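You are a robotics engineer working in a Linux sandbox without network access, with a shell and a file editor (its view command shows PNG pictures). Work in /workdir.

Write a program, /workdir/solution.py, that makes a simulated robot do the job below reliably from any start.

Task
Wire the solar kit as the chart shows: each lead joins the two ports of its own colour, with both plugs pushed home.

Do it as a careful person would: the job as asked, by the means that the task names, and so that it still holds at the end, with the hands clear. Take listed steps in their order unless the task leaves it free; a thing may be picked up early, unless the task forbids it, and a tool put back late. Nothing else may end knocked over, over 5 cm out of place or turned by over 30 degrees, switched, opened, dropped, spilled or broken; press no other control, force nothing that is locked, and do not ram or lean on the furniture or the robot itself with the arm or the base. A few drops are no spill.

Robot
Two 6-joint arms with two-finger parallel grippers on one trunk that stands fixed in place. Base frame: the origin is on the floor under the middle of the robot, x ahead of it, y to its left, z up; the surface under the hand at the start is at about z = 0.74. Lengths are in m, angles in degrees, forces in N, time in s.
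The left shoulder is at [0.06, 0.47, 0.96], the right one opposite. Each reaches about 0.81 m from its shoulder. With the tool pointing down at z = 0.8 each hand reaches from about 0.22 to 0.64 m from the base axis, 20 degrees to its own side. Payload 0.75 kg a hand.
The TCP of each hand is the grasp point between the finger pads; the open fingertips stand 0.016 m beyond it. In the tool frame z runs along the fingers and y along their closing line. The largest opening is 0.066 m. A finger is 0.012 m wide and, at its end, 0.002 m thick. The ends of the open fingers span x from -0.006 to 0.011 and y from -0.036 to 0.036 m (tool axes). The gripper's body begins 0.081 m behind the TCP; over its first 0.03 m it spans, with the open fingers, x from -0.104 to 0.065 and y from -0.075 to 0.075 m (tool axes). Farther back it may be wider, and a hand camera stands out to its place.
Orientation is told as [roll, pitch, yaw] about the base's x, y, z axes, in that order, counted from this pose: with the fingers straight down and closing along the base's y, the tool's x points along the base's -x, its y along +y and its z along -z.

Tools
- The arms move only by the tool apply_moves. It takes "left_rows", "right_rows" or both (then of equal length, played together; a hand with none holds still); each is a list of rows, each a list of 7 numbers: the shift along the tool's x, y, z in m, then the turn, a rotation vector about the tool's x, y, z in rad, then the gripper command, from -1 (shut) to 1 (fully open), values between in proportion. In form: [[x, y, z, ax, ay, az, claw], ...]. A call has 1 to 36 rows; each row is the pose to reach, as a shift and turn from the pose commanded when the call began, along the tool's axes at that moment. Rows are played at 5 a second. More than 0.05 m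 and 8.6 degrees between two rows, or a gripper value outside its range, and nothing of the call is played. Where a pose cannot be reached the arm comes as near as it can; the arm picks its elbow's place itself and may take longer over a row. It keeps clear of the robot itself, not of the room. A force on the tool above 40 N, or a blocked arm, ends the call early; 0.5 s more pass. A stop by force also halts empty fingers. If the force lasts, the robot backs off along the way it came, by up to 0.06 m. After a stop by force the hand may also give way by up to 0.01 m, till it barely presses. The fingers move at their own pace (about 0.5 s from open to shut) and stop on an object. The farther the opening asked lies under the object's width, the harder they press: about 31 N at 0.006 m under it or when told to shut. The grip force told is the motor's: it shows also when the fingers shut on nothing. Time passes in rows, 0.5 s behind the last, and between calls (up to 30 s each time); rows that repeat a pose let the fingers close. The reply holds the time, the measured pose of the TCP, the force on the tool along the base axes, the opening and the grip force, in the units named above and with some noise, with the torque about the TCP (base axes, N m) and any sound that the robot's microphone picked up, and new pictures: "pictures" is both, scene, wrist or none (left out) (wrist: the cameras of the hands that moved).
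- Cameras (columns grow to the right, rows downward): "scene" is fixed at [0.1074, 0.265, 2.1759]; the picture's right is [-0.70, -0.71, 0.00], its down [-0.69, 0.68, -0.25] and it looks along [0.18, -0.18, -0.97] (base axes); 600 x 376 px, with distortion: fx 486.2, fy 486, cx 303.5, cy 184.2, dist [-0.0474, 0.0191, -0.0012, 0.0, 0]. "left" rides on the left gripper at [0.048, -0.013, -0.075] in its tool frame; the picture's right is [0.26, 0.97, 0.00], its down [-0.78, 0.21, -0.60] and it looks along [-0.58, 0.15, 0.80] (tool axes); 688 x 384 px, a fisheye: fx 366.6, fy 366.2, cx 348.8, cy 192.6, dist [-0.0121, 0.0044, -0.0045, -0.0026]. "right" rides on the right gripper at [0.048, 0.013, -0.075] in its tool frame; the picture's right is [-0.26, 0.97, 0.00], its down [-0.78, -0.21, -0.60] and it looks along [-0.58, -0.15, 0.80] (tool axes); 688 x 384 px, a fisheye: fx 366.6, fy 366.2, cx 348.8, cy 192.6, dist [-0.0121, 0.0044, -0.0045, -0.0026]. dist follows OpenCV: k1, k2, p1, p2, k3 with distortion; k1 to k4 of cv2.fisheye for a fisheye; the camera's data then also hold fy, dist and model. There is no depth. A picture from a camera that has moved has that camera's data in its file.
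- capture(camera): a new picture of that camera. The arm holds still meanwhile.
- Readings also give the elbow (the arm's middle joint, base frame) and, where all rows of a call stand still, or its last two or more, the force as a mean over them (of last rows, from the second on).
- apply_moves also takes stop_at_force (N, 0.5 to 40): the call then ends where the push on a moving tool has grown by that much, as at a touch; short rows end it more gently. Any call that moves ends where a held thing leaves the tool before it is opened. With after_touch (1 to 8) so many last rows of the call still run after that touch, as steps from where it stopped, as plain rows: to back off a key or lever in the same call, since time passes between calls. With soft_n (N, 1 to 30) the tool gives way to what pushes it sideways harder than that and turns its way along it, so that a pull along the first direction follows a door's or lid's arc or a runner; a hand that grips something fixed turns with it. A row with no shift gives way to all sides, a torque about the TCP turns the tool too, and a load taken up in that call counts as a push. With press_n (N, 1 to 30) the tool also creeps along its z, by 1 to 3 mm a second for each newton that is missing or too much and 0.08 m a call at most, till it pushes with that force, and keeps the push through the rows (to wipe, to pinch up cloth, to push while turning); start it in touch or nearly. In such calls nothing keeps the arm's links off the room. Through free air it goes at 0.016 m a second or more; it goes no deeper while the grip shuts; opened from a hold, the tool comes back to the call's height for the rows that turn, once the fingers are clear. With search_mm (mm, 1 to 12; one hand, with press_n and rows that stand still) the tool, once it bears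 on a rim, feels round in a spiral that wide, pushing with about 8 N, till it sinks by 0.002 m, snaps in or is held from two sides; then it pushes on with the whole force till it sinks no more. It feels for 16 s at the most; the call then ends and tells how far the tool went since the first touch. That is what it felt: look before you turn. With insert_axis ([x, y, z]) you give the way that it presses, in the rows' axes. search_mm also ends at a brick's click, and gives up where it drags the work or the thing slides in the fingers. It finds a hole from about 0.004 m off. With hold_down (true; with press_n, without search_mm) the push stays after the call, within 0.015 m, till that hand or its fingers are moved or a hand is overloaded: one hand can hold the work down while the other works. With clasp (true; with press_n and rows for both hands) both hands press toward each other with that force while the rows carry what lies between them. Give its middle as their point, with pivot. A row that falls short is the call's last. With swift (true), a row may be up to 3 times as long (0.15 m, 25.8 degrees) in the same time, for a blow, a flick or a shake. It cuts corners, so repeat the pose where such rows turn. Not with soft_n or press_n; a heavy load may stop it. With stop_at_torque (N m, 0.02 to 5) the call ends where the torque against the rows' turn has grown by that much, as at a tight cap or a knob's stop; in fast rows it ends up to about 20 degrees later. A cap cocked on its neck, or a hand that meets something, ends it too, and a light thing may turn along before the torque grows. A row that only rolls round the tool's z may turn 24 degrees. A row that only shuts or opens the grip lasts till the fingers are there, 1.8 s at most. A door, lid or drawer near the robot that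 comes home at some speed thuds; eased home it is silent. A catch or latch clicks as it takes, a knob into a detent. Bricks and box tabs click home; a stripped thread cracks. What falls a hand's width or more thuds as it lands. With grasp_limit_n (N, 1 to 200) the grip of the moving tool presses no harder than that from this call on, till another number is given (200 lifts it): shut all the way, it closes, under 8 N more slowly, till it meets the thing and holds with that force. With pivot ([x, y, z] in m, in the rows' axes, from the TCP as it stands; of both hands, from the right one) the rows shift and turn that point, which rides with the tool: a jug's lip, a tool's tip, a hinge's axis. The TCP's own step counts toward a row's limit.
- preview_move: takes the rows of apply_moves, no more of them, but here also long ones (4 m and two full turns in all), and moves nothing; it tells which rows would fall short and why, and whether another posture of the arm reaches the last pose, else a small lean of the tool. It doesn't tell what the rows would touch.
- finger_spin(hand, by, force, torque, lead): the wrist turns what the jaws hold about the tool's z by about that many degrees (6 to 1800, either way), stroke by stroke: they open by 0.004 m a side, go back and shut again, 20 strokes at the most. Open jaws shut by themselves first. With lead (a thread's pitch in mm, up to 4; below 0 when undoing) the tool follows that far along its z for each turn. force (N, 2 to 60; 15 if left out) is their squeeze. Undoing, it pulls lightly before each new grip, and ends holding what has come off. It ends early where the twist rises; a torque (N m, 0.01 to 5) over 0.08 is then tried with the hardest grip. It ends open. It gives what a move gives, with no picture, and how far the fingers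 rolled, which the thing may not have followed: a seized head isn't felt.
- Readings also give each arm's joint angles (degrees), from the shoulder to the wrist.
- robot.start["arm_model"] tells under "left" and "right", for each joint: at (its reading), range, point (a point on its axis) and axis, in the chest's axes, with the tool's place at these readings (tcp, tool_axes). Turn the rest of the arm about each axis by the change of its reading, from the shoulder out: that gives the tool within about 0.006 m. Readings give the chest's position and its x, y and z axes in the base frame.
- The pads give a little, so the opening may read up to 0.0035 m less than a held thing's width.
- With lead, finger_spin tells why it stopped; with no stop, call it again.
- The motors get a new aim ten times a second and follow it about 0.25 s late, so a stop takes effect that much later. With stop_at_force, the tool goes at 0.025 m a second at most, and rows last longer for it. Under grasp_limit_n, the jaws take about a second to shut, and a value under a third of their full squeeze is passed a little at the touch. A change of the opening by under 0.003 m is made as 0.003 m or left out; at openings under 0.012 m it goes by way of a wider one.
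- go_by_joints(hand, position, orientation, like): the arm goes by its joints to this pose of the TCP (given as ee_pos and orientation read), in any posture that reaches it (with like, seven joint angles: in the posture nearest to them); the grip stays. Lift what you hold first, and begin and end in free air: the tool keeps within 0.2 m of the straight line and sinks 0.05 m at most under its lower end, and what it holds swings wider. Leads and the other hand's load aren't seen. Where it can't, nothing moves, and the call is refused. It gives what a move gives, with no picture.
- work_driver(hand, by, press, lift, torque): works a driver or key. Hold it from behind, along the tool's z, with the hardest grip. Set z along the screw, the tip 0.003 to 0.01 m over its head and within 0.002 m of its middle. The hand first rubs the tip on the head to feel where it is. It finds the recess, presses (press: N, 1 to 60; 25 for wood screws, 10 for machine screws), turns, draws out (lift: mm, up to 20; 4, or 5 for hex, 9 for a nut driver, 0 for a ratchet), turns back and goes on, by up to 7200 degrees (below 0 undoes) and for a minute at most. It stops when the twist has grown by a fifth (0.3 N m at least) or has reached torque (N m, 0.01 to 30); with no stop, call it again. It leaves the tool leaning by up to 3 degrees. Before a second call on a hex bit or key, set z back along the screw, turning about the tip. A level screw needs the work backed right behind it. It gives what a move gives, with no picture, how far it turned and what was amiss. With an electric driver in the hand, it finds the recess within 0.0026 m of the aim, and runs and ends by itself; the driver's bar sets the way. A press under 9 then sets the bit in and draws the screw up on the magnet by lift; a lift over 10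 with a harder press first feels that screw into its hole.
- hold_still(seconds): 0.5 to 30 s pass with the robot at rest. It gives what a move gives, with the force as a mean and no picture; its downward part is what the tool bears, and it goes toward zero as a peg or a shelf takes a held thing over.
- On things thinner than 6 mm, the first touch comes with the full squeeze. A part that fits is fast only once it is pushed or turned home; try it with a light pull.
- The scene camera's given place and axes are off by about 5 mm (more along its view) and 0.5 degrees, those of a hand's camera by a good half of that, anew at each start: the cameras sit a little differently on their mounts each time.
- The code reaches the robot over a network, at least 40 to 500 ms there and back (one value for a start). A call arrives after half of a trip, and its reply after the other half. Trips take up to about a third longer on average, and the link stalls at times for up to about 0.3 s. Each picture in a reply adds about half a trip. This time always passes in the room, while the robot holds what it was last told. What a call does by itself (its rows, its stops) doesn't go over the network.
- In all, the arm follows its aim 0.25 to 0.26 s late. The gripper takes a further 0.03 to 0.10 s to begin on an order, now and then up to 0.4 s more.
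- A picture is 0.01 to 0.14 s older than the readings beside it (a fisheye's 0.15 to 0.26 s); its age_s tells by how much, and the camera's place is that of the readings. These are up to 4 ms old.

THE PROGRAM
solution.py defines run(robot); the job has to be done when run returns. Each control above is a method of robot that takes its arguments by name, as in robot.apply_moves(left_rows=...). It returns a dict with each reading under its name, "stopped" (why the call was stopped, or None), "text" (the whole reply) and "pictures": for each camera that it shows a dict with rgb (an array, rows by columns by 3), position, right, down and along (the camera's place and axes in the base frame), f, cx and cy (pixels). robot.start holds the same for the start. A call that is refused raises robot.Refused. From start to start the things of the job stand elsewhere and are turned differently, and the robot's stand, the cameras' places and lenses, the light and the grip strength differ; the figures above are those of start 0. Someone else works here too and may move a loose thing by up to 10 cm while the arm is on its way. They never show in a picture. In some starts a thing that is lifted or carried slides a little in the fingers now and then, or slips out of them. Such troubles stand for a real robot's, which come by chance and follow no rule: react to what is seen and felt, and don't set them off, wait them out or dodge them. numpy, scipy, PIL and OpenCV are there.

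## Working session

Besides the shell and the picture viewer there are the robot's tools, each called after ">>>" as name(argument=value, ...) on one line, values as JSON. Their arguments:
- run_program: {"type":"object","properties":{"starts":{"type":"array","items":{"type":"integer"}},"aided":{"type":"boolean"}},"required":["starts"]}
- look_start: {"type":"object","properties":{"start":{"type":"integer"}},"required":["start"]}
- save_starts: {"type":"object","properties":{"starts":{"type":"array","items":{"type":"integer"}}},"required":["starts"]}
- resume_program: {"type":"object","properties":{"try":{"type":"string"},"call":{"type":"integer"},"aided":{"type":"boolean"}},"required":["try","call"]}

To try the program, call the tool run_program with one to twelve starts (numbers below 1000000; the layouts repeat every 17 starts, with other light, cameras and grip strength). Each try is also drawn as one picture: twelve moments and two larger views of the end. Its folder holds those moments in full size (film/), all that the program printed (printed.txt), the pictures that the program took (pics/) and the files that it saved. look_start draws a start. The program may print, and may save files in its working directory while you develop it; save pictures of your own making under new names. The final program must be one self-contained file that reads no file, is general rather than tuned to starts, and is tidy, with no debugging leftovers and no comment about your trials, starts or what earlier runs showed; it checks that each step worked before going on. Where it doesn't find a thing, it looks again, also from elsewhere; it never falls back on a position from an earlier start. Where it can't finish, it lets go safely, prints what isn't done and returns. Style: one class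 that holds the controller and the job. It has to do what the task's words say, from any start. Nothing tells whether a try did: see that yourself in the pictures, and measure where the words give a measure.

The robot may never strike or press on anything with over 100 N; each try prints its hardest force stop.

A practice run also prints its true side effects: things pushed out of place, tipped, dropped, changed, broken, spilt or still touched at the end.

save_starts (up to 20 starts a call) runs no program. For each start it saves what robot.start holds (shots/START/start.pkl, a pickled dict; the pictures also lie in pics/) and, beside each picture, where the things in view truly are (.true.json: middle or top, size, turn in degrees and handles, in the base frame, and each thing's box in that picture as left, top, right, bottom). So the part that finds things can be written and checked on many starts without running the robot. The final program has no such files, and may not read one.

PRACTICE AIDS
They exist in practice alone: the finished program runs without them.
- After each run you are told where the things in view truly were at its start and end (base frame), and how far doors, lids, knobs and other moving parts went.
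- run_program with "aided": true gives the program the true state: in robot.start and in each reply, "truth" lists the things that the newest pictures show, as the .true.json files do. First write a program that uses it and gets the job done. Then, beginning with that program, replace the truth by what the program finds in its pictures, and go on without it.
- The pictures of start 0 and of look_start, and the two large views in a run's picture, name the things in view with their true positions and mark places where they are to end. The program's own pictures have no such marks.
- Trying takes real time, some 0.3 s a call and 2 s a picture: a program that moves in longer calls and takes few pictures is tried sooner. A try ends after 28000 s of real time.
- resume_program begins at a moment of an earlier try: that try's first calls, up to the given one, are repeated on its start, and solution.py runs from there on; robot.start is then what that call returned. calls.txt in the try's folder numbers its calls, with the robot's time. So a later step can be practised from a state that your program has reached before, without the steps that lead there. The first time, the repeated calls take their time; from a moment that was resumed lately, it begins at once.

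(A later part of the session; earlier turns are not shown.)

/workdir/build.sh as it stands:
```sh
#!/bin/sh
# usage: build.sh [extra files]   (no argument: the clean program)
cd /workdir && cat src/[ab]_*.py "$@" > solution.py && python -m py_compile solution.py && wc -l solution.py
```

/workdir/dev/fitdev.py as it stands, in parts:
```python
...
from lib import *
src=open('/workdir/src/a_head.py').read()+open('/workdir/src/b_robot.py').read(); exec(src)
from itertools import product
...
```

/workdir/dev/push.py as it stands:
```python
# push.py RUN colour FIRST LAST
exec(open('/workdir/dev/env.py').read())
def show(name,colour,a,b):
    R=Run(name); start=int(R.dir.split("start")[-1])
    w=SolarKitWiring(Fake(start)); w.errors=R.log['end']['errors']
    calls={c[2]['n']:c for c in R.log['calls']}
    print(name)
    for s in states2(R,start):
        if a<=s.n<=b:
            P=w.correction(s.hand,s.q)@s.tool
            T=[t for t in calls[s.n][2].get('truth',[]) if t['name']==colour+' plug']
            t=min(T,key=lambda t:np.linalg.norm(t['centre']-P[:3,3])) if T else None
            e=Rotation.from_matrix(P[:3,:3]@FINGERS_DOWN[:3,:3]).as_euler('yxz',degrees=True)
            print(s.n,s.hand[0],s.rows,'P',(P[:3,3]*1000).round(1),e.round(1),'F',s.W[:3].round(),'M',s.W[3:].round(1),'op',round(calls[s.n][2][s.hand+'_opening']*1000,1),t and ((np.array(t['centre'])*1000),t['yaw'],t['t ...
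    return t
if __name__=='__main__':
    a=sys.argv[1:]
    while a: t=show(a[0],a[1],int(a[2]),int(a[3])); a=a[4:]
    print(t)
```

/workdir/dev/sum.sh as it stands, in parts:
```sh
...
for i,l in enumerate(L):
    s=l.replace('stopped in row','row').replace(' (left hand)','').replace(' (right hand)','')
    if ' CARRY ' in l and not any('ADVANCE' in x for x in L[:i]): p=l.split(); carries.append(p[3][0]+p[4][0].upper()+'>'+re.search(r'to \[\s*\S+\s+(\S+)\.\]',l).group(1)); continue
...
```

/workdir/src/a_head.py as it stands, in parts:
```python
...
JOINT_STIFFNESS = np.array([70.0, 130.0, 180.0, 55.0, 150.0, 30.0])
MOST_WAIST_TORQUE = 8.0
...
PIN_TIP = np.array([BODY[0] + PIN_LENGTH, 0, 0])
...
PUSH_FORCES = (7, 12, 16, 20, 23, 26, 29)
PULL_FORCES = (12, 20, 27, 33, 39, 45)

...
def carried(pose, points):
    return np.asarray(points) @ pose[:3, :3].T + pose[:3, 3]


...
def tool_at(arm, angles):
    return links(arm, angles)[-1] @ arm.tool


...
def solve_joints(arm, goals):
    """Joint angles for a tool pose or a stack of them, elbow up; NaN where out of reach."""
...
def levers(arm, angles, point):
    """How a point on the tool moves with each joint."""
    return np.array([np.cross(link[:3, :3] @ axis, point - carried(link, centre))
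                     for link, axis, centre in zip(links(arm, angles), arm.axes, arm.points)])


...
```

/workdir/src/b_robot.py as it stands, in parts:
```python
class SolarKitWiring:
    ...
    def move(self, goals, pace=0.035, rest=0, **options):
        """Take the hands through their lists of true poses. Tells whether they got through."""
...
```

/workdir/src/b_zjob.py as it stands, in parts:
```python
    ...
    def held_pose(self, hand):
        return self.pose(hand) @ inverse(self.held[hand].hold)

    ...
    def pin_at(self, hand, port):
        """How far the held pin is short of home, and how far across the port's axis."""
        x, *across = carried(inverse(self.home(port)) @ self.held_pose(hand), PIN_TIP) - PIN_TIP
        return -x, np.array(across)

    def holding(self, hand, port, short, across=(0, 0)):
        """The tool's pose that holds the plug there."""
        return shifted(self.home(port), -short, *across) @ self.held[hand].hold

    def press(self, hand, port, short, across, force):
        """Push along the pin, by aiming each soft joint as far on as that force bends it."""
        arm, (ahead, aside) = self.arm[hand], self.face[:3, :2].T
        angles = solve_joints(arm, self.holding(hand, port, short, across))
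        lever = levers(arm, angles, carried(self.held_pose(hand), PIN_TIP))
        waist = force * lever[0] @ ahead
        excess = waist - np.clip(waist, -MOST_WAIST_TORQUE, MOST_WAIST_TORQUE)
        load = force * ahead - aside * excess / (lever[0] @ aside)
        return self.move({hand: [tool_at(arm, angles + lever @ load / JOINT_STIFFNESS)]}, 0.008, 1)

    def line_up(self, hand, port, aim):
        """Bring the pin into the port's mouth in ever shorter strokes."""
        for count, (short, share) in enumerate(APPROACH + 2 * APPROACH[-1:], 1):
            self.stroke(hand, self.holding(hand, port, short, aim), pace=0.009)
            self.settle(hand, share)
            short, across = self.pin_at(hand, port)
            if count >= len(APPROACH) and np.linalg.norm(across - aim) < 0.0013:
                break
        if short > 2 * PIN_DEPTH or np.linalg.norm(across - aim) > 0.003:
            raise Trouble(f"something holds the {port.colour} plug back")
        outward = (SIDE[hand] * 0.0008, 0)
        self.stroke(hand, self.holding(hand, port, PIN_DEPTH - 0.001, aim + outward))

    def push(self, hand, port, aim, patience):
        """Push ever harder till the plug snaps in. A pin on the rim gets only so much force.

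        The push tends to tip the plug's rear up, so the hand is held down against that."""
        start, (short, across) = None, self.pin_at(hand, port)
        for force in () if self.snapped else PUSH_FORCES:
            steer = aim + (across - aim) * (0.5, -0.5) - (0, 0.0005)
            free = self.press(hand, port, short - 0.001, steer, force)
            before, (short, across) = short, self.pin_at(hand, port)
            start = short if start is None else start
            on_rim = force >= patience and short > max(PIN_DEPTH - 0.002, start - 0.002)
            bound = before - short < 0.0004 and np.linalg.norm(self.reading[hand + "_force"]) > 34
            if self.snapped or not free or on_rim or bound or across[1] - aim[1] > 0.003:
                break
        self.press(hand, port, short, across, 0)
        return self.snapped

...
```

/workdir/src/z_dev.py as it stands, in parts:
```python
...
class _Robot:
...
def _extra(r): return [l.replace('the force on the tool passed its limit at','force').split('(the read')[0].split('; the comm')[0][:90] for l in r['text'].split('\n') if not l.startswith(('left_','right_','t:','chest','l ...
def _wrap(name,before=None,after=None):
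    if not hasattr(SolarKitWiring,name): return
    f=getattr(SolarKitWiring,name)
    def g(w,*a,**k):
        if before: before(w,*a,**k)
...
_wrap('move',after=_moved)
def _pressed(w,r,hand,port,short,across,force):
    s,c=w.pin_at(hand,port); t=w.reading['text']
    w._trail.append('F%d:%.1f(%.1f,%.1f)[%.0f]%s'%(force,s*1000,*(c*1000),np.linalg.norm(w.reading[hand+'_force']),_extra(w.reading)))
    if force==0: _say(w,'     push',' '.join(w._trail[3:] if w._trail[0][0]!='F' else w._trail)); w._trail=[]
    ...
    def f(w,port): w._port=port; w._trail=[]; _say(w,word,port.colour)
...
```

```bash
cd /workdir && for r in 021_start53 021_start54 021_start56; do echo == $r; grep -E "INSERT| push |AGAIN|DRAW|WIRED|STARTED|== ADV" runs/$r/log.txt | sed 's/stopped in row/row/g' | cut -c1-330; done | head -230
```

```text
== 021_start53
296   548 == ADVANCE orange 0
305   569 INSERT right orange -179 roll 0 worth 12.0
319   589      push 15.5(0.7,-0.7) 11.6(-0.2,-0.1) 9.5(0.3,-0.0) 7.2(-0.4,-0.5) F7:4.7(-0.7,-0.5)[18] F12:2.5(-0.6,-1.0)[23] F16:-0.1(-0.7,-1.0)[24] F20:-2.4(-0.8,-0.3)[29]['heard: snap'] F0:-2.3(-0.7,0.2)[17]
322   593 WIRED orange
323   593 == ADVANCE orange 0
331   607 INSERT right orange -3 roll 10 worth 10.5
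344   628      push 16.1(1.1,-1.1) 12.1(0.8,-1.0) 10.1(0.2,-0.3) 7.3(0.9,-0.4) F7:4.3(-0.3,-0.8)[11] F12:0.9(-0.6,-0.8)[11] F16:-2.2(-0.5,-0.9)[28]['heard: snap'] F0:-1.9(-0.2,-0.2)[23]
347   631 WIRED orange
348   631 == ADVANCE white 0
357   649 INSERT left white 182 roll 0 worth 12.0
370   668      push 16.2(-0.3,0.7) 12.0(-0.0,0.4) 9.6(-0.6,0.1) 7.8(0.4,-0.7) F7:5.3(-0.2,-0.1)[14] F12:1.9(-0.2,-0.2)[21] F16:-1.2(-0.0,-0.4)[26]['heard: snap'] F0:-1.2(-0.2,-0.4)[16]
373   671 WIRED white
374   671 == ADVANCE white 0
382   685 INSERT left white 33 roll 0 worth 12.0
397   708      push 17.0(-1.5,-0.7) 11.9(0.6,0.1) 9.5(-1.3,-0.4) 9.3(-1.2,-0.3) 9.2(-1.1,-0.3) F7:6.4(0.9,-0.3)[22] F12:4.4(0.7,-0.3)[28] F16:3.2(1.0,-0.1)[21] F20:0.1(0.9,0.5)[36]['heard: snap'] F0:0.0(0.5,0.9)[11]
400   711 WIRED white
401   711 == ADVANCE green 0
410   729 INSERT right green -259 roll 0 worth 12.0
425   750      push 15.3(-0.4,-1.0) 13.6(-0.2,-0.8) 9.4(0.9,-0.2) 5.7(0.9,-0.7) F7:4.1(-0.2,-0.3)[16] F12:2.4(-0.5,-0.8)[19] F16:1.4(-0.4,-0.8)[26] F20:-0.2(-0.4,-0.1)[31] F23:-0.6(-0.3,0.4)[3]['row 2 (right hand): force 40 N '] F0:-0.9(-0.2,0.5)[16]
428   753 STARTED green
429   753 == ADVANCE green 1
429   753 AGAIN green
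439   768      push F7:-0.6(-0.1,-0.5)[22] F12:-1.0(-0.3,-0.3)[21] F16:-2.0(-0.2,-0.6)[26]['heard: snap'] F0:-1.8(-0.2,-0.3)[9]
442   771 WIRED green
443   771 == ADVANCE green 0
451   786 INSERT right green -40 roll 0 worth 12.0
466   807      push 15.6(-2.1,-1.4) 11.0(0.5,0.2) 9.6(1.1,0.3) 6.5(-1.1,-0.9) F7:3.8(-0.8,-0.6)[5] F12:3.3(-0.9,-1.0)[26] F16:1.2(-1.1,-1.2)[31] F20:0.1(-1.2,-1.2)[31] F23:-1.2(-1.0,0.7)[2]['row 2 (right hand): force 40 N '] F0:-1.1(-1.1,0.7)[7]
469   811 STARTED green
470   811 == ADVANCE green 1
470   811 AGAIN green
479   825      push F7:0.6(0.5,-0.6)[32] F12:-1.3(0.2,-0.7)[18]['heard: snap'] F0:-0.9(0.4,-0.3)[26]
482   828 WIRED green
483   828 == ADVANCE red 0
492   846 INSERT left red 274 roll 0 worth 12.0
507   866      push 15.3(-0.4,-0.2) 12.0(-0.3,0.0) 9.3(-1.0,0.2) 7.2(-0.1,-0.4) F7:5.7(-0.0,-0.1)[13] F12:4.3(0.8,-0.3)[19] F16:2.8(0.7,-0.3)[26] F20:0.8(0.4,0.6)[31] F23:-0.4(0.5,1.0)[3]['row 2 (left hand): force 40 N '] F0:-0.3(0.6,1.1)[9]
510   869 STARTED red
511   869 == ADVANCE red 1
511   869 AGAIN red
520   882      push F7:0.2(-0.7,-0.2)[21] F12:0.0(-0.9,-0.1)[22]['heard: snap'] F0:0.0(-0.9,0.0)[10]
523   886 WIRED red
524   886 == ADVANCE red 0
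532   901 INSERT left red 69 roll 0 worth 12.0
546   923      push 16.6(-1.9,0.9) 12.3(0.1,0.8) 9.4(0.2,-0.6) 8.4(-0.5,0.4) F7:6.0(0.2,-0.1)[17] F12:3.6(0.5,-0.3)[28] F16:1.3(0.5,-0.3)[29] F20:-0.8(0.7,-0.3)[32]['heard: snap'] F0:-1.0(0.6,-0.0)[14]
549   926 WIRED red
550   926 == ADVANCE blue 0
558   940 INSERT right blue -76 roll 0 worth 12.0
574   967      push 16.2(1.3,0.3) 12.3(2.1,0.1) 10.1(-0.4,-1.0) 6.0(0.8,-0.2) F7:5.0(0.2,-0.5)[20] F12:4.2(-0.4,-1.4)[30] F16:1.2(-1.0,-1.7)[23] F20:-0.6(-0.7,-1.5)[30] F23:-0.5(-0.5,-0.4)[2]['row 2 (right hand): force 40 N '] F0:-0.7(-0.5,-0.6)[9]
577   970 STARTED blue
578   970 == ADVANCE blue 1
578   970 AGAIN blue
587   984      push F7:0.1(0.7,-0.2)[27] F12:-1.6(0.2,-0.5)[27]['heard: snap'] F0:-1.3(0.4,-0.1)[19]
590   987 WIRED blue
591   987 == ADVANCE blue 0
599  1002 INSERT right blue -341 roll 0 worth 11.2
616  1026      push 15.3(-0.2,-0.2) 12.4(0.5,-1.4) 10.1(1.0,-1.7) 9.8(0.7,-1.7) 8.6(-1.7,-0.4) 6.3(-0.2,0.7) F7:4.9(-1.0,0.7)[17] F12:4.4(-0.7,0.2)[25] F16:3.7(-0.5,-0.1)[31] F20:0.0(-0.4,2.0)[27] F23:-3.0(-0.3,4.5)[5]['row 2 (right hand): force 40 N '] F0:-2.7(-0.3,4.4)[8]
621  1031 STARTED blue
622  1031 == ADVANCE blue 1
622  1031 AGAIN blue
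634  1048      push F7:-0.9(0.7,-0.4)[18] F12:-1.4(0.6,-0.5)[28] F16:-1.6(0.7,-0.7)[36] F0:-1.6(0.5,-0.5)[16]
637  1052      DRAW F-12:-1.3(0.5,-0.1)[15] F-20:22.7(11.4,-20.3)[4]
637  1052 INSERT right blue -341 roll 0 worth 12.0
652  1072      push 16.0(0.5,-0.1) 12.2(-0.1,0.4) 9.7(-0.8,-0.4) 7.1(-0.7,-0.3) F7:3.4(-2.1,1.2)[10] F12:2.4(-1.5,0.4)[24] F16:-0.5(-1.5,-0.5)[24] F20:-2.5(-1.7,-0.3)[33] F23:-3.0(-1.6,0.2)[4]['row 2 (right hand): force 40 N '] F0:-3.0(-1.5,0.3)[9]
657  1077 STARTED blue
658  1077 == ADVANCE blue 2
658  1077 AGAIN blue
670  1094      push F7:2.0(0.8,-0.1)[23] F12:1.8(0.5,-0.5)[29] F16:1.5(0.6,-0.7)[35] F0:1.4(0.5,-0.5)[15]
673  1098      DRAW F-12:1.7(0.4,0.1)[20] F-20:25.4(12.0,-17.7)[3]
673  1098 INSERT right blue -341 roll -10 worth 10.5
689  1119      push 15.5(-0.3,0.1) 12.4(-0.6,-0.1) 10.9(0.3,-0.2) 5.7(-1.8,-0.3) F7:4.3(-0.2,-0.1)[16] F12:1.9(0.5,-1.1)[19] F16:1.1(0.6,-1.0)[24] F20:-0.1(0.4,-0.9)[29] F23:-1.6(0.3,-0.0)[35] F26:-2.2(0.3,0.5)[3]['row 2 (right hand): force 40 N '] F0:-2.1(0.4,0.7)[11]
692  1122 STARTED blue
693  1122 == ADVANCE blue 3
693  1122 AGAIN blue
703  1136      push F7:0.1(1.1,0.2)[22] F12:-0.2(0.9,0.1)[26] F16:-1.0(0.6,0.0)[23]['heard: snap'] F0:-1.2(0.7,0.2)[11]
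706  1140 WIRED blue
707  1140 == ADVANCE yellow 0
715  1154 INSERT left yellow 382 roll 10 worth 10.5
730  1174      push 16.0(-0.3,-1.1) 11.9(0.4,-0.9) 9.4(0.5,-0.7) 6.4(-0.1,-0.4) F7:4.4(0.7,-0.1)[14] F12:2.3(1.0,-0.3)[20] F16:0.7(0.7,0.6)[24] F20:-0.9(0.8,0.8)[32] F23:-1.6(0.8,1.2)[2]['heard: snap', 'row 2 (left hand): force 40 N '] F0:-1.6(0.7,1.2)[9]
733  1177 WIRED yellow
734  1177 == ADVANCE yellow 0
742  1192 INSERT left yellow 105 roll 0 worth 12.0
756  1215      push 15.4(1.1,-1.1) 11.5(-2.2,0.2) 9.6(0.1,0.4) 7.6(-0.2,-0.3) F7:6.6(0.1,0.1)[16] F12:3.7(0.8,-0.5)[24] F16:1.7(0.9,-0.4)[26] F20:-1.0(1.2,0.4)[26]['heard: snap'] F0:-1.2(0.8,0.7)[11]
759  1218 WIRED yellow
760  1218 == ADVANCE purple 0
768  1234 INSERT right purple -112 roll 0 worth 12.0
785  1262      push 15.8(1.0,1.0) 12.3(-2.0,-0.2) 9.1(0.6,-0.9) 7.6(-0.2,-0.5) F7:5.7(0.4,-1.0)[19] F12:5.3(-0.3,-1.1)[27] F16:2.9(-0.7,-0.9)[20] F20:1.6(-0.6,0.3)[33] F23:0.5(-0.4,1.7)[38] F26:0.6(0.1,3.0)[2]['row 2 (right hand): force 40 N '] F0:0.6(0.2,2.7)[14]
788  1265 STARTED purple
789  1265 == ADVANCE purple 1
789  1265 AGAIN purple
799  1280      push F7:-0.1(0.4,-0.3)[18] F12:-0.6(0.2,-0.5)[25] F16:-0.9(0.2,-0.6)[34] F0:-0.4(0.3,-0.0)[12]
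802  1286      DRAW F-12:0.6(0.5,0.1)[17] F-20:37.9(26.4,-16.1)[7]
802  1286 INSERT right purple -112 roll 0 worth 12.0
818  1308      push 18.1(2.0,-0.3) 12.4(-0.1,0.0) 9.4(-1.1,-0.7) 8.9(-1.0,-0.8) 5.8(1.0,-1.2) F7:4.3(0.6,-1.2)[27] F12:2.3(-0.3,-1.5)[26] F16:1.1(-0.2,-1.6)[19] F20:0.7(-0.3,-1.8)[32] F23:-2.4(-0.6,-0.9)[37]['heard: snap'] F0:-2.3(-0.2,-0.2)[24]
821  1312 WIRED purple
822  1312 == ADVANCE purple 0
832  1329 INSERT right purple -415 roll -10 worth 10.5
848  1352      push 15.4(-0.3,0.8) 11.9(0.4,0.3) 9.9(1.4,0.0) 9.7(0.1,-0.3) 5.9(-0.6,0.2) F7:4.3(-0.7,0.1)[16] F12:3.9(-0.5,-0.3)[26] F16:3.0(-0.3,-0.1)[25] F20:-0.4(-0.8,1.9)[30] F23:-3.0(-0.9,3.7)[41] F0:-3.3(-0.7,3.9)[13]
854  1357 == ADVANCE purple 1
894  1414 == ADVANCE purple 2
936  1470 == ADVANCE purple 3
960  1505 == ADVANCE purple 4
1002  1563 == ADVANCE purple 5
1042  1616 == ADVANCE purple 6
1086  1687 == ADVANCE purple 7
1156  1793 == ADVANCE purple 0
1164  1807 INSERT right purple -415 roll -10 worth 10.5
1179  1828      push 15.8(-0.6,-1.3) 12.2(-0.0,-1.5) 10.3(0.0,-1.1) 5.9(0.1,1.1) F7:4.6(0.2,0.3)[18] F12:3.8(0.2,-0.1)[26] F16:3.0(0.1,-0.1)[29] F20:0.1(-0.3,2.1)[30] F23:-3.3(-0.1,3.9)[7]['row 2 (right hand): force 40 N '] F0:-3.0(-0.0,4.1)[7]
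1182  1831 STARTED purple
1183  1831 == ADVANCE purple 1
1183  1831 AGAIN purple
1196  1849      push F7:0.9(0.3,-0.2)[23] F12:-0.2(0.1,-0.3)[22] F16:-0.8(0.1,-0.3)[32] F20:-1.3(0.2,-0.3)[36] F23:-1.8(0.1,0.2)[39] F26:-2.3(0.0,0.4)[7]['row 2 (right hand): force 40 N '] F0:-2.0(0.0,0.6)[11]
1199  1853      DRAW F-12:-2.0(0.1,0.7)[14] F-20:20.1(4.8,-22.8)[3]
1199  1853 INSERT right purple -415 roll -10 worth 10.5
1213  1872      push 15.8(0.3,0.1) 11.3(-0.5,0.7) 9.7(-0.6,-0.4) 7.0(-1.6,0.1) F7:4.6(-1.2,0.1)[17] F12:3.8(-1.0,-0.3)[27] F16:3.5(-0.8,-0.7)[29] F20:3.4(-0.7,-0.7)[35] F0:1.5(-0.3,-0.9)[7]
1216  1875 STARTED purple
1217  1875 == ADVANCE purple 2
1217  1875 AGAIN purple
1229  1892      push F7:3.2(0.4,-0.1)[22] F12:2.5(0.3,0.1)[27] F16:1.4(0.4,0.0)[30] F20:0.5(0.5,0.3)[36] F23:-0.6(0.4,0.6)[6]['row 2 (right hand): force 40 N '] F0:-0.7(0.4,0.5)[20]
1233  1898      DRAW F-12:-0.5(0.4,0.5)[15] F-20:1.8(0.4,-1.3)[21] F-27:34.4(7.9,-31.7)[4]
1233  1898 INSERT right purple -415 roll -10 worth 10.5
1241  1909 == ADVANCE purple 3
1284  1977 == ADVANCE purple 4
== 021_start54
352   661 == ADVANCE orange 0
361   682 INSERT right orange -182 roll 0 worth 12.0
375   702      push 16.3(-0.2,-0.3) 12.5(1.0,-0.2) 9.5(-0.5,0.0) 7.0(-0.3,-0.2) F7:4.9(-0.1,0.6)[17] F12:2.8(-0.3,-0.0)[20] F16:0.0(-0.7,0.1)[23] F20:-2.3(-0.5,0.2)[29]['heard: snap'] F0:-2.4(-0.0,-0.2)[12]
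378   705 WIRED orange
379   705 == ADVANCE orange 0
387   719 INSERT right orange -7 roll 10 worth 10.5
400   740      push 16.0(-0.5,-1.1) 12.2(-0.9,-1.1) 10.7(1.1,0.3) 7.0(-0.1,0.3) F7:4.3(-0.0,0.1)[23] F12:1.8(-0.4,0.2)[24] F16:-1.9(-0.8,0.6)[30]['heard: snap'] F0:-1.9(0.3,-0.2)[12]
403   743 WIRED orange
404   743 == ADVANCE white 0
413   761 INSERT left white 178 roll 0 worth 12.0
429   782      push 15.8(-0.8,0.2) 13.5(-0.3,-1.3) 9.1(-1.1,-0.0) 7.6(-0.7,-0.3) F7:6.5(-0.7,0.1)[14] F12:4.2(0.1,-0.3)[19] F16:2.8(-0.0,-0.4)[26] F20:1.2(-0.3,0.4)[30] F23:-0.3(-0.6,0.6)[37] F26:-0.3(0.5,1.0)[7]['row 3 (left hand): force 40 N '] F0:-0.4(0.3,1.0)[10]
432   786 STARTED white
433   786 == ADVANCE white 1
433   786 AGAIN white
443   801      push F7:1.3(-0.9,-0.6)[27] F12:1.2(-1.0,-0.6)[29] F16:0.9(-1.2,-0.7)[36]['heard: snap'] F0:0.4(-0.7,-0.7)[18]
446   805 WIRED white
447   805 == ADVANCE white 0
455   820 INSERT left white 29 roll 0 worth 12.0
470   840      push 15.2(-0.8,-0.6) 11.9(1.4,-0.7) 10.0(-1.1,0.0) 7.8(-0.4,-0.5) F7:6.7(-0.7,-0.1)[27] F12:4.0(0.1,-0.3)[29] F16:3.1(-0.1,-0.4)[25] F20:0.4(-0.1,-0.2)[33] F23:-1.4(0.6,0.3)[8]['heard: snap', 'row 3 (left hand): force 40 N '] F0:-1.5(0.5,0.2)[24]
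473   844 WIRED white
474   844 == ADVANCE green 0
483   862 INSERT right green -43 roll 0 worth 12.0
498   884      push 15.6(-0.3,-0.7) 12.5(1.6,-0.2) 10.3(0.3,-0.4) 6.5(0.5,0.4) F7:5.3(0.1,0.5)[25] F12:2.8(-0.8,-0.3)[30] F16:1.7(-0.9,-0.1)[35] F20:-0.4(-1.2,0.1)[32] F23:-2.3(0.2,-0.1)[8]['heard: snap', 'row 3 (right hand): force 40 N '] F0:-2.3(0.2,-0.1)[11]
501   887 WIRED green
502   887 == ADVANCE green 0
510   901 INSERT right green -262 roll 0 worth 12.0
526   925 == ADVANCE green 1
534   940 INSERT right green -262 roll 0 worth 12.0
548   960      push 15.8(-0.5,-0.5) 11.8(-0.3,0.3) 9.1(0.9,0.0) 7.5(0.9,-0.4) F7:5.3(0.6,0.1)[17] F12:3.3(-0.2,0.2)[21] F16:2.1(-0.0,0.1)[25] F20:-1.8(-0.5,0.7)[23]['heard: snap'] F0:-1.9(0.2,0.1)[11]
551   964 WIRED green
552   964 == ADVANCE red 0
560   978 INSERT left red 270 roll 0 worth 12.0
574   998      push 15.3(-1.1,-1.5) 11.7(-0.4,0.6) 9.2(-0.2,0.1) 6.5(-0.2,0.1) F7:3.8(0.6,-0.2)[15] F12:1.8(0.5,-0.1)[23] F16:-0.5(0.4,0.2)[25] F20:-2.0(0.2,0.5)[31]['heard: snap'] F0:-2.1(0.8,0.6)[12]
577  1001 WIRED red
578  1001 == ADVANCE red 0
586  1016 INSERT left red 65 roll 0 worth 12.0
600  1040      push 15.8(-1.9,0.1) 13.1(-0.6,0.2) 9.2(0.0,0.4) 7.3(-1.5,-0.1) F7:3.4(0.1,-0.3)[18] F12:2.6(0.0,-0.2)[20] F16:-1.6(0.1,0.0)[24]['heard: snap'] F0:-1.7(0.8,-0.1)[19]
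603  1044 WIRED red
604  1044 == ADVANCE blue 0
612  1058 INSERT right blue -79 roll 0 worth 12.0
627  1084      push 15.5(1.0,0.2) 11.3(0.2,0.8) 10.5(-0.7,-0.1) 6.5(-1.4,-0.0) F7:4.9(-0.9,0.3)[20] F12:3.3(-0.7,-0.2)[26] F16:1.3(-1.0,-0.1)[34] F20:-2.5(-1.1,0.2)[29]['heard: snap'] F0:-2.8(0.1,-0.3)[9]
630  1088 WIRED blue
631  1088 == ADVANCE blue 0
639  1102 INSERT right blue -344 roll 0 worth 12.0
654  1124      push 15.1(1.0,-0.9) 11.9(0.2,-0.9) 9.3(0.4,-0.1) 6.0(-1.8,-0.8) F7:4.1(-1.3,0.2)[18] F12:1.6(-1.0,-0.5)[19] F16:0.3(-1.1,-0.4)[26] F20:-2.2(-1.1,0.1)[31] F23:-3.8(-1.1,-0.1)[40]['heard: snap'] F0:-3.8(-0.6,-0.4)[13]
657  1128 WIRED blue
658  1128 == ADVANCE yellow 0
666  1142 INSERT left yellow 378 roll 10 worth 10.5
681  1162      push 15.5(-0.7,0.2) 11.6(-0.1,-0.3) 9.4(-0.0,-0.4) 6.4(0.5,-0.9) F7:4.8(0.5,0.2)[14] F12:3.5(-0.2,0.2)[20] F16:2.3(-0.1,0.7)[24] F20:0.9(0.1,1.4)[35] F23:0.5(0.5,1.7)[8]['row 2 (left hand): force 40 N '] F0:0.5(0.4,1.6)[10]
684  1165 STARTED yellow
685  1165 == ADVANCE yellow 1
685  1165 AGAIN yellow
697  1181      push F7:2.1(-0.5,-0.2)[20] F12:1.6(-0.7,-0.2)[30] F16:0.6(-0.7,-0.5)[32] F20:-0.1(-0.9,-0.1)[35] F23:-0.2(-0.5,-0.1)[4]['row 2 (left hand): force 40 N '] F0:-0.3(-0.5,-0.0)[17]
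700  1185      DRAW F-12:0.4(0.1,-0.1)[11] F-20:23.8(-9.5,-22.0)[5]
700  1185 INSERT left yellow 378 roll 10 worth 10.5
708  1196 == ADVANCE yellow 2
716  1213 INSERT left yellow 378 roll 10 worth 10.5
731  1232      push 16.8(0.0,-0.2) 11.4(-0.4,0.1) 10.0(-0.2,0.3) 6.6(1.0,-1.0) F7:4.3(1.0,-0.1)[15] F12:2.9(1.0,-0.2)[19] F16:1.3(0.7,0.8)[24] F20:0.4(0.5,1.3)[36] F23:0.1(1.0,1.5)[9]['row 2 (left hand): force 40 N '] F0:0.3(0.9,1.6)[14]
734  1236 STARTED yellow
735  1236 == ADVANCE yellow 3
735  1236 AGAIN yellow
746  1251      push F7:1.8(-0.9,-0.3)[25] F12:1.6(-1.0,-0.3)[28] F16:1.2(-1.0,-0.0)[28] F20:0.8(-1.0,-0.1)[37] F0:0.2(-0.3,0.3)[10]
749  1256      DRAW F-12:0.7(0.0,0.1)[14] F-20:24.3(-8.1,-22.2)[2]
749  1256 INSERT left yellow 378 roll 10 worth 10.5
757  1267 == ADVANCE yellow 4
765  1284 INSERT left yellow 378 roll 10 worth 10.5
779  1303      push 15.8(-0.6,-0.2) 11.8(0.2,-0.3) 9.9(0.1,0.2) 6.3(-0.4,-0.8) F7:4.5(0.6,-0.1)[16] F12:2.9(0.5,-0.3)[23] F16:-0.3(0.3,0.6)[27] F20:-2.2(0.2,0.7)[37]['heard: snap'] F0:-2.0(0.8,0.7)[13]
782  1306 WIRED yellow
783  1306 == ADVANCE yellow 0
791  1322 INSERT left yellow 101 roll 0 worth 12.0
805  1343      push 15.7(0.5,0.4) 12.7(0.2,-0.6) 10.4(-0.8,-0.3) 7.4(-0.8,-0.3) F7:5.7(-1.0,0.1)[21] F12:3.6(-0.5,0.1)[26] F16:2.2(-0.6,-0.4)[33] F20:-1.2(-0.5,0.5)[28]['heard: snap'] F0:-1.7(0.1,0.3)[16]
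808  1347 WIRED yellow
809  1347 == ADVANCE purple 0
854  1417 == ADVANCE purple 1
862  1433 INSERT right purple -115 roll 0 worth 12.0
877  1460      push 15.1(0.0,-0.9) 12.2(-0.1,-0.9) 9.4(-0.1,0.8) 7.2(1.1,0.2) F7:6.4(0.2,0.3)[18] F12:3.8(-0.6,-0.5)[16] F16:0.9(-1.1,-0.2)[20] F20:-1.7(-1.3,-0.2)[34]['heard: snap'] F0:-1.7(-0.1,-0.5)[5]
880  1463 WIRED purple
881  1463 == ADVANCE purple 0
891  1481 INSERT right purple -418 roll -10 worth 10.5
906  1502      push 15.6(-0.4,0.6) 12.4(0.6,-0.6) 9.0(0.2,1.1) 6.6(-0.9,0.6) F7:4.8(-0.5,0.1)[19] F12:2.9(-0.1,-0.1)[24] F16:1.8(-0.4,-0.2)[31] F20:0.4(-0.4,0.4)[34] F23:-0.5(0.3,0.5)[4]['row 2 (right hand): force 40 N '] F0:-0.4(0.2,0.7)[9]
909  1505 STARTED purple
910  1505 == ADVANCE purple 1
910  1505 AGAIN purple
922  1521      push F7:1.2(0.3,-0.4)[23] F12:1.0(0.3,-0.3)[26] F16:0.5(0.4,-0.1)[30] F20:0.4(0.4,-0.1)[33] F23:0.0(0.6,-0.3)[4]['row 2 (right hand): force 40 N '] F0:0.2(0.6,-0.2)[11]
926  1527      DRAW F-12:0.3(1.0,-0.1)[20] F-20:2.9(0.9,-1.6)[22] F-27:35.4(5.3,-29.6)[4]
926  1527 INSERT right purple -418 roll -10 worth 10.5
934  1539 == ADVANCE purple 2
942  1555 INSERT right purple -418 roll -10 worth 10.5
957  1576      push 15.3(0.5,0.1) 12.1(-0.1,-0.0) 8.9(-0.7,-0.2) 7.4(-0.5,-1.5) F7:5.4(-0.3,-0.2)[14] F12:4.0(0.3,0.0)[22] F16:2.8(0.0,0.1)[26] F20:0.4(-0.1,0.9)[32] F23:-1.2(-0.2,1.1)[39]['heard: snap'] F0:-1.4(0.1,0.8)[9]
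960  1580 WIRED purple
== 021_start56
374   657 == ADVANCE orange 0
382   672 INSERT right orange -170 roll 0 worth 12.0
396   691      push 14.9(0.8,0.3) 12.4(-0.5,0.4) 9.8(0.4,-0.2) 7.1(-0.6,-0.0) F7:5.0(0.1,0.5)[17] F12:2.8(-0.0,-0.2)[20] F16:-0.9(0.4,0.4)[22] F20:-2.6(0.7,0.1)[31]['heard: snap'] F0:-2.2(-0.1,0.2)[16]
399   695 WIRED orange
400   695 == ADVANCE orange 0
408   709 INSERT right orange 5 roll 10 worth 9.6
424   731      push 15.7(0.3,-0.6) 12.1(-0.7,0.4) 9.8(0.9,-0.1) 6.7(-0.6,0.6) F7:5.0(-0.6,0.6)[16] F12:3.5(0.1,0.1)[22] F16:2.3(0.7,-0.5)[33] F20:1.3(0.9,-0.3)[37] F23:0.4(0.7,0.1)[34] F26:0.2(-0.0,0.8)[8]['row 2 (right hand): force 40 N '] F0:0.3(-0.0,0.9)[3]
427   734 STARTED orange
428   734 == ADVANCE orange 1
428   734 AGAIN orange
437   748      push F7:1.2(0.9,-0.3)[27] F12:1.1(0.7,-0.4)[36] F0:1.2(0.1,0.0)[23]
446   761 STARTED orange
447   761 == ADVANCE orange 2
447   761 AGAIN orange
458   778      push F7:3.6(0.7,-0.6)[32] F12:3.5(0.8,-0.9)[17] F16:2.2(0.9,-0.6)[34] F20:0.5(1.0,-0.1)[37]['heard: snap'] F0:-0.2(0.1,0.5)[31]
461   782 WIRED orange
```

```bash
cd /workdir && python dev/push.py 021_start53 blue 608 617 021_start53 green 418 426 021_start54 yellow 675 682 021_start53 purple 1222 1230 2>&1 | cut -c1-220; ls dev; cat dev/x9.py 2>/dev/null | head -40; ls runs/021_start53 | tr '\n' ' '
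```

```text
021_start53
608 r 2 P [ 505.8 -338.   793.4] [-46.1  -8.8   0.4] F [-5. -3.  2.] M [ 0. -0.  0.] op 12.9 None  
609 r 2 P [ 506.9 -339.8  794.8] [-46.6  -9.1  -0.1] F [-5. -3.  3.] M [0.1 0.1 0.1] op 12.9 None  
610 r 2 P [ 509.2 -338.2  795.7] [-46.5  -9.    0. ] F [-8. -2.  4.] M [-0.2 -0.2 -0.1] op 12.9 None  
611 r 3 P [ 510.7 -339.   795.9] [-46.2  -9.2   0.1] F [-16.  -3.   3.] M [-0.2 -0.  -0. ] op 12.9 None  
612 r 3 P [ 511.1 -338.8  795.4] [-46.2  -9.2   0.2] F [-24.  -4.   2.] M [-0.1  0.2  0.1] op 12.9 None  
613 r 2 P [ 511.8 -338.6  795. ] [-46.3  -8.8  -0.2] F [-31.  -6.   4.] M [-0.   0.3  0.1] op 12.9 None  
614 r 2 P [ 515.5 -338.2  796.9] [-46.6  -8.7   0. ] F [-27.  -2.   1.] M [0.4 0.7 0.1] op 12.9 None  
615 r 2 P [ 518.5 -337.6  799.2] [-46.8  -8.9  -0. ] F [-3. -1.  4.] M [0.2 0.  0.3] op 12.9 None  STOP
616 r 2 P [ 518.2 -337.5  799.3] [-46.5  -9.4  -0. ] F [-7. -2.  3.] M [-0.1 -0.3 -0. ] op 12.9 None  
617 r 3 P [ 518.1 -338.   798.9] [-46.3  -9.8   0.2] F [-7. -2.  4.] M [-0.1 -0.1  0. ] op 24.9 None  
021_start53
418 r 2 P [ 506.9 -257.5  793.6] [-43.7   0.8  -0.1] F [-8. -5.  4.] M [0.  0.  0.1] op 12.9 (array([ 507., -253.,  783.]), -90.0, 90)  
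419 r 2 P [ 510.6 -257.4  793. ] [-43.7   0.8  -0.1] F [-10.  -5.   6.] M [-0.2 -0.1 -0.1] op 12.9 (array([ 511., -254.,  782.]), -90.0, 90)  
420 r 3 P [ 512.2 -258.3  793.4] [-43.7   0.8  -0.6] F [-15.  -4.   4.] M [ 0.2  0.3 -0.1] op 12.9 (array([ 513., -254.,  782.]), -91.0, 90)  
421 r 3 P [ 513.9 -258.8  792.9] [-43.6   0.6  -0.1] F [-18.  -4.  -1.] M [0.2 0.4 0.4] op 12.9 (array([ 514., -255.,  782.]), -90.0, 90)  
422 r 3 P [ 514.9 -258.8  793. ] [-43.5   0.7  -0.1] F [-25.  -6.  -1.] M [0.1 0.5 0.4] op 12.9 (array([ 515., -255.,  783.]), -90.0, 89)  
423 r 3 P [ 516.5 -258.8  793.7] [-43.6   1.   -0.2] F [-31.  -4.   2.] M [ 0.   0.4 -0.1] op 12.9 (array([ 516., -255.,  783.]), -90.0, 87)  
424 r 2 P [ 517.  -258.6  794.2] [-43.6   1.   -0.2] F [-3.  0.  0.] M [-0.1 -0.2  0. ] op 12.9 (array([ 517., -255.,  784.]), -90.0, 86)  STOP
425 r 2 P [ 517.1 -258.4  794. ] [-44.1   0.5  -0.3] F [-12.  -3.  10.] M [0.2 0.3 0. ] op 12.9 (array([ 517., -255.,  783.]), -90.0, 86)  
426 r 3 P [ 519.6 -262.   794.5] [-44.2   0.4  -0.5] F [-7. -4.  6.] M [-0.1 -0.1 -0.2] op 24.9 (array([ 517., -255.,  783.]), -90.0, 86)  
021_start54
675 l 2 P [515.  375.9 793.4] [-39.3  10.2  -1.5] F [-9.  2.  4.] M [ 0.3 -0.2  0.1] op 13.0 (array([511., 385., 782.]), -89.0, 89)  
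676 l 3 P [516.6 375.7 794.5] [-39.3  10.2  -1.7] F [-14.   3.   2.] M [-0.1  0.2 -0.3] op 13.0 (array([513., 385., 783.]), -90.0, 89)  
677 l 3 P [518.  375.  794.3] [-39.3  10.4  -1.8] F [-20.   4.  -2.] M [ 0.2  0.2 -0. ] op 13.0 (array([514., 385., 783.]), -90.0, 88)  
678 l 2 P [519.1 375.  794.9] [-39.4   9.9  -1.5] F [-24.   2.   3.] M [-0.3  0.6 -0.1] op 13.0 (array([515., 385., 783.]), -90.0, 87)  
679 l 2 P [520.5 375.  795.5] [-39.5   9.7  -1.4] F [-35.   3.   2.] M [-0.1  0.4 -0.3] op 13.0 (array([516., 385., 784.]), -90.0, 84)  
680 l 2 P [521.  375.2 795.8] [-39.6   9.5  -1. ] F [-5.  0.  6.] M [-0.3  0.2 -0.1] op 13.0 (array([516., 384., 784.]), -90.0, 83)  STOP
681 l 2 P [521.  375.3 795.9] [-39.1  10.   -1.5] F [-8.  1.  6.] M [ 0.1 -0.2  0.1] op 13.0 (array([516., 385., 784.]), -90.0, 83)  
682 l 3 P [521.6 374.4 796.4] [-39.2  10.2  -1.8] F [-5.  2.  2.] M [-0.1  0.  -0.2] op 24.8 (array([516., 385., 784.]), -90.0, 85)  
021_start53
1222 r 2 P [ 512.8 -412.6  793.2] [-45.1 -10.2   0.2] F [-8. -2.  4.] M [0.1 0.2 0.2] op 30.9 None  
1223 r 3 P [ 513.1 -412.7  793.2] [-45.2  -9.9   0.1] F [-6.  0.  5.] M [ 0.  -0.  -0.1] op 12.9 None  
1224 r 3 P [ 514.5 -412.4  793.1] [-44.9  -9.9  -0.1] F [-22.  -2.   5.] M [-0.1  0.   0. ] op 12.9 None  
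1225 r 3 P [ 515.2 -412.4  793.4] [-44.8 -10.   -0.2] F [-26.  -2.   3.] M [-0.1  0.2  0.1] op 12.9 None  
1226 r 2 P [ 516.3 -412.4  793.4] [-44.8  -9.6  -0.1] F [-30.  -1.   1.] M [-0.1  0.3  0.1] op 12.9 None  
1227 r 3 P [ 517.1 -412.3  793.5] [-45.   -9.6  -0.3] F [-36.  -2.   1.] M [-0.   0.4  0.2] op 12.9 None  
1228 r 2 P [ 518.2 -412.3  793.8] [-45.1  -9.5  -0.3] F [-4. -0.  5.] M [0.1 0.1 0.2] op 12.9 None  STOP
1229 r 2 P [ 518.3 -412.2  793.6] [-45.3  -9.4  -0.6] F [-14.  -1.  14.] M [0.2 0.3 0. ] op 12.9 None  
1230 r 4 P [ 518.  -412.3  793.5] [-45.5  -9.6  -0.4] F [ 9.  0. 12.] M [ 0.1 -0.1 -0. ] op 12.9 None  
None
a_head_v1.py
a_head_v4.py
a_plug_v3.py
a_plug_v4.py
amt.py
attempts.py
b_robot_v1.py
b_robot_v4.py
b_zjob_v1.py
b_zjob_v2.py
b_zjob_v3.py
b_zjob_v4.py
ba.py
ba_003_start3.pkl
base.py
base2.py
brief.sh
cal3.py
colstat.pkl
colstat.py
colstat2.pkl
colstat2.py
contact.py
cords.py
dry.py
env.py
err3.pkl
errfit.py
fitdev.py
fric.py
held.pkl
held.py
held_data.py
heldeval.py
kin.py
lib.py
m0.png
m1.png
m2.png
maps.pkl
mask.png
mkstate.py
montage.py
newfit.py
o.png
o2.png
plan.py
plugfit.py
push.py
resume.txt
rings.py
s0_left.png
s0_right.png
s0_scene.png
scans.py
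scenes.py
seq.py
sfm.py
sfm_003_start3.pkl
show.sh
sol.py
sol_019.py
sol_020.py
sol_021.py
sortsim.py
state.pkl
sum.sh
sw.py
sweeps.py
t.py
t1.py
t2.py
t_cal.py
truth.py
v.png
x1.py
x2.py
x3.py
x4.py
x5.py
x6.py
x7.py
x_base.py
x_exp_v1.py
z_dev_v4.py
calls.txt ck_1002.pkl ck_1033.pkl ck_1042.pkl ck_1058.pkl ck_1086.pkl ck_1100.pkl ck_1156.pkl ck_1183.pkl ck_121.pkl ck_1217.pkl ck_1241.pkl ck_1255.pkl ck_1284.pkl ck_150.pkl ck_178.pkl ck_207.pkl ck_237.pkl ck_266.pkl ck_296.pkl ck_323.pkl ck_348.pkl ck_35.pkl ck_374.pkl ck_401.pkl ck_429.pkl ck_443.pkl ck_470.pkl ck_483.pkl ck_511.pkl ck_524.pkl ck_550.pkl ck_578.pkl ck_591.pkl ck_622.pkl ck_63.pkl ck_658.pkl ck_693.pkl ck_707.pkl ck_734.pkl ck_760.pkl ck_789.pkl ck_822.pkl ck_854.pkl ck_885.pkl ck_894.pkl ck_91.pkl ck_927.pkl ck_936.pkl ck_950.pkl ck_960.pkl ck_993.pkl film film.png log.pkl log.txt pics pics.pkl printed.txt solution.py 
```

```bash
cd /workdir && cp src/b_zjob.py dev/b_zjob_v5.py && python - <<'E'
import re
p='src/b_zjob.py'; s=open(p).read()
old=s[s.index("    def press(self"):s.index("    def line_up")]
new='''    def press(self, hand, port, short, across, force, sideways=(0, 0)):
        """Push along the pin, by aiming each soft joint as far on as that force bends it."""
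        arm, aside = self.arm[hand], self.face[:3, 1]
        angles = solve_joints(arm, self.holding(hand, port, short, across))
        lever = levers(arm, angles, carried(self.held_pose(hand), PIN_TIP))
        load = self.face[:3, :3] @ (force, *sideways)
        waist = lever[0] @ load
        excess = waist - np.clip(waist, -MOST_WAIST_TORQUE, MOST_WAIST_TORQUE)
        load -= aside * excess / (lever[0] @ aside)
        return self.move({hand: [tool_at(arm, angles + lever @ load / JOINT_STIFFNESS)]}, 0.008, 1)

'''
s=s.replace(old,new)
s=s.replace('''        start, (short, across) = None, self.pin_at(hand, port)
        for force in () if self.snapped else PUSH_FORCES:
            steer = aim + (across - aim) * (0.5, -0.5) - (0, 0.0005)
            free = self.press(hand, port, short - 0.001, steer, force)
            before, (short, across) = short, self.pin_at(hand, port)
''','''        start, (short, across), down = None, self.pin_at(hand, port), 0.0
        for force in () if self.snapped else PUSH_FORCES:
            steer = aim + (across - aim) * (0.5, -0.5) - (0, 0.0005)
            free = self.press(hand, port, short - 0.001, steer, force,
                              (0, -down - DOWN_SHARE * max(force - 10, 0)))
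            before, level, (short, across) = short, across[1], self.pin_at(hand, port)
            down += DOWN_GAIN * (across[1] - level) * (force > 10)
''')
open(p,'w').write(s)
p='src/a_head.py'; s=open(p).read()
s=s.replace("PULL_FORCES =","DOWN_SHARE, DOWN_GAIN = 0.4, 2500\nPULL_FORCES =")
open(p,'w').write(s)
p='src/z_dev.py'; s=open(p).read()
s=s.replace("def _pressed(w,r,hand,port,short,across,force):","def _pressed(w,r,hand,port,short,across,force,sideways=(0,0)):")
s=s.replace("""w._trail.append('F%d:%.1f(%.1f,%.1f)[%.0f]%s'%(force,s*1000,*(c*1000),np.linalg.norm(w.reading[hand+'_force']),_extra(w.reading)))""",
"""T=[t for t in w.robot.truth if t['name']==port.colour+' plug' and np.linalg.norm(t['centre']-w.held_pose(hand)[:3,3])<0.02]
    w._trail.append('F%d%+.0f:%.1f(%.1f,%.1f)[%.0f]%s%s'%(force,sideways[1],s*1000,*(c*1000),np.linalg.norm(w.reading[hand+'_force']),'t%d/%d'%(T[0]['tilt'],round(T[0]['centre'][2]*1000)-782) if T else '',_extra(w.reading)))""")
open(p,'w').write(s)
E
./build.sh src/z_dev.py; echo /workdir/runs/021_start53/ck_401.pkl > dev/resume.txt
```

```text
1638 solution.py
```

>>> resume_program(try="021_start53", call=401, aided=true)

```text
start 53: the program ran to its end; ended at 1209 s after 329 calls; force stops 2, the hardest at 40 N; side effects: none; picture: runs/023_start53/film.png
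truly, at the start (base frame, m): yellow lead middle [0.34, 0.295, 0.744]; yellow plug middle [0.463, 0.278, 0.747], turned -108.0 degrees; yellow plug middle [0.449, 0.221, 0.747], turned -112.0 degrees; red lead middle [0.306, -0.159, 0.744]; red plug middle [0.429, -0.122, 0.747], turned -86.0 degrees; red plug middle [0.433, -0.182, 0.747], turned -86.0 degrees; white lead middle [0.348, -0.022, 0.743]; white plug middle [0.447, 0.049, 0.747], turned -67.0 degrees; white plug middle [0.461, 0.036, 0.747], turned -54.0 degrees; orange lead middle [0.305, -0.33, 0.743]; orange plug middle [0.431, -0.355, 0.747], turned -115.0 degrees; orange plug middle [0.406, -0.41, 0.747], turned -115.0 degrees; green lead middle [0.368, 0.384, 0.744]; green plug middle [0.492, 0.423, 0.747], turned -87.0 degrees; green plug middle [0.493, 0.363, 0.747], turned -89.0 degrees; blue lead middle [0.345, -0.208, 0.743]
truly, at the end (base frame, m): yellow lead middle [0.417, 0.247, 0.763]; yellow plug middle [0.52, 0.385, 0.782], turned -90.0 degrees; yellow plug middle [0.52, 0.108, 0.782], turned -90.0 degrees; red lead middle [0.405, 0.175, 0.76]; red plug middle [0.52, 0.277, 0.782], turned -90.0 degrees; red plug middle [0.52, 0.072, 0.782], turned -90.0 degrees; white lead middle [0.4, 0.112, 0.76]; white plug middle [0.52, 0.185, 0.782], turned -90.0 degrees; white plug middle [0.52, 0.036, 0.782], turned -90.0 degrees; orange lead middle [0.401, -0.089, 0.759]; orange plug middle [0.519, -0.001, 0.782], turned -88.0 degrees; orange plug middle [0.519, -0.175, 0.782], turned -91.0 degrees; green lead middle [0.406, -0.147, 0.76]; green plug middle [0.52, -0.036, 0.782], turned -90.0 degrees; green plug middle [0.52, -0.255, 0.782], turned -91.0 degrees; blue lead middle [0.414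, -0.203, 0.762]
wired 14 t 1208 steps 18.0
```

```bash
cd /workdir; ls runs | tail -4; grep -E "INSERT| push |AGAIN|DRAW|WIRED|STARTED|^[a-z]" runs/023_start53/log.txt | sed 's/stopped in row/row/g' | cut -c1-330
```

```text
021_start54
021_start56
021_start57
023_start53
411   730 INSERT right green -259 roll 0 worth 12.0
426   751      push 16.2(-0.3,-0.7) 12.4(0.6,-1.0) 8.9(0.4,0.3) 6.3(0.5,-1.0) F7-0:4.6(0.3,-0.7)[17]t90/1 F12-1:2.6(0.0,-0.7)[17]t89/1 F16-2:1.9(0.0,-1.1)[25]t89/0 F20-3:-1.1(-0.3,-1.2)[25]t89/0 F23-4:-3.1(-0.1,-1.5)[33]t89/0['heard: snap'] F0+0:-3.0(-0.1,-1.2)[18]t89/0
429   754 WIRED green
438   769 INSERT right green -40 roll 0 worth 12.0
452   791      push 15.8(-0.3,-0.7) 13.4(0.6,0.3) 8.5(0.9,-0.3) 7.4(0.2,-0.4) F7-0:4.6(-0.6,-0.4)[20]t90/0 F12-1:3.1(-0.8,-0.9)[19]t90/0 F16-1:1.3(-0.7,-1.5)[20]t90/0 F20-1:-2.8(-0.9,-1.5)[26]t90/0['heard: snap'] F0+0:-2.2(-0.5,-0.6)[24]t90/0
455   795 WIRED green
465   812 INSERT left red 274 roll 0 worth 12.0
479   832      push 14.7(0.2,-0.5) 12.0(0.4,-0.1) 10.0(0.4,0.2) 7.1(-0.3,-0.5) F7-0:5.8(-0.1,-0.2)[17]t90/0 F12-1:3.8(0.3,-0.5)[21]t90/0 F16-2:1.4(0.4,-0.5)[25]t90/0 F20-3:-1.7(0.6,-0.5)[29]t90/0['heard: snap'] F0+0:-1.7(0.4,-0.6)[19]t90/0
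482   835 WIRED red
491   850 INSERT left red 69 roll 0 worth 12.0
505   872      push 16.4(-0.8,0.4) 11.5(0.4,0.1) 9.6(-0.7,-0.3) 7.9(-0.7,-0.8) F7-0:5.7(0.5,-0.4)[12]t90/0 F12-1:3.8(0.3,-0.4)[26]t90/0 F16-3:2.0(0.5,-0.6)[27]t90/0 F20-4:-1.0(0.5,-0.8)[25]t90/0['heard: snap'] F0+0:-1.1(0.3,-0.4)[12]t90/0
508   875 WIRED red
517   889 INSERT right blue -76 roll 0 worth 12.0
532   915      push 15.5(-1.5,-0.1) 12.2(0.4,-0.1) 11.3(1.1,-0.6) 6.0(0.2,-0.7) F7-0:3.9(-0.3,-0.8)[24] F12-1:1.8(-0.7,-1.5)[17] F16-1:0.9(-0.8,-1.6)[25] F20-2:-3.2(-0.9,-1.7)[24]['heard: snap'] F0+0:-3.4(-0.6,-1.0)[17]
535   919 WIRED blue
544   934 INSERT right blue -341 roll 0 worth 11.0
559   955      push 16.3(-0.9,-0.4) 12.0(-0.0,-0.8) 10.3(-0.8,-0.5) 5.3(-0.5,-0.2) F7-0:3.7(-0.5,0.3)[14] F12-1:2.7(-0.1,-0.5)[27] F16-1:0.1(-0.9,-0.4)[27] F20-2:-2.2(-0.9,-0.7)[35] F23-3:-3.5(-0.7,-0.5)[5]['row 2 (right hand): force 40 N '] F0+0:-3.3(-0.5,-0.5)[17]
562   958 STARTED blue
563   958 AGAIN blue
572   971      push F7-0:-0.3(0.6,-0.2)[20] F12-1:-1.2(0.6,-0.5)[28]['heard: snap'] F0+0:-1.4(0.6,-0.4)[12]
575   974 WIRED blue
584   989 INSERT left yellow 382 roll 10 worth 10.5
597  1006      push 16.3(-0.1,0.1) 12.2(-1.4,0.0) 9.5(0.1,0.4) 6.8(0.7,-1.0) F7-0:4.8(0.3,-0.3)[17]t91/0 F12-1:1.9(0.2,-0.4)[22]t91/0 F16-2:-1.4(0.5,-0.4)[29]t90/0['heard: snap'] F0+0:-1.3(0.4,-0.3)[6]t90/0
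600  1009 WIRED yellow
609  1025 INSERT left yellow 105 roll 0 worth 12.0
624  1048      push 15.5(0.7,-0.9) 11.9(-1.2,-0.2) 10.4(-1.2,-0.9) 9.9(-0.5,-0.9) 8.3(0.7,-0.6) F7-0:6.3(1.1,-0.0)[14]t90/0 F12-1:4.3(0.5,-0.2)[21]t90/0 F16-2:1.9(0.7,-0.4)[24]t91/0 F20-3:-0.8(0.8,-0.4)[31]t91/0['heard: snap'] F0+0:-1.0(0.4,-0.2)[12]t90/0
627  1051 WIRED yellow
636  1068 INSERT right purple -112 roll 0 worth 12.0
652  1096      push 16.2(1.1,0.5) 12.4(0.4,0.6) 9.8(0.0,-0.2) 7.7(-1.4,-0.5) F7-0:6.6(-1.3,-0.5)[16] F12-1:6.0(-0.9,-0.6)[22] F16-2:3.4(-0.6,-1.4)[23] F20-2:1.8(-0.7,-1.6)[33] F23-3:-1.2(-0.9,-0.9)[32]['heard: snap'] F0+0:-1.2(-0.7,-0.0)[10]
655  1099 WIRED purple
666  1117 INSERT right purple -415 roll -10 worth 10.5
681  1138      push 15.2(0.1,-0.9) 13.1(0.1,0.3) 10.1(0.9,0.1) 6.2(-0.3,-0.2) F7-0:4.5(-0.4,0.3)[17] F12-1:3.8(-0.3,-0.2)[27] F16-1:3.6(-0.2,-0.4)[31] F20-2:-0.6(-0.8,1.2)[28] F23-7:-3.5(-0.6,0.2)[6]['row 3 (right hand): force 40 N '] F0+0:-3.3(-0.5,0.2)[4]
684  1141 STARTED purple
685  1141 AGAIN purple
695  1156      push F7-0:0.7(0.5,0.1)[21] F12-1:-0.1(0.3,0.0)[24] F16-2:-1.0(0.3,0.1)[31]['heard: snap'] F0+0:-1.1(0.3,0.2)[8]
698  1159 WIRED purple
```

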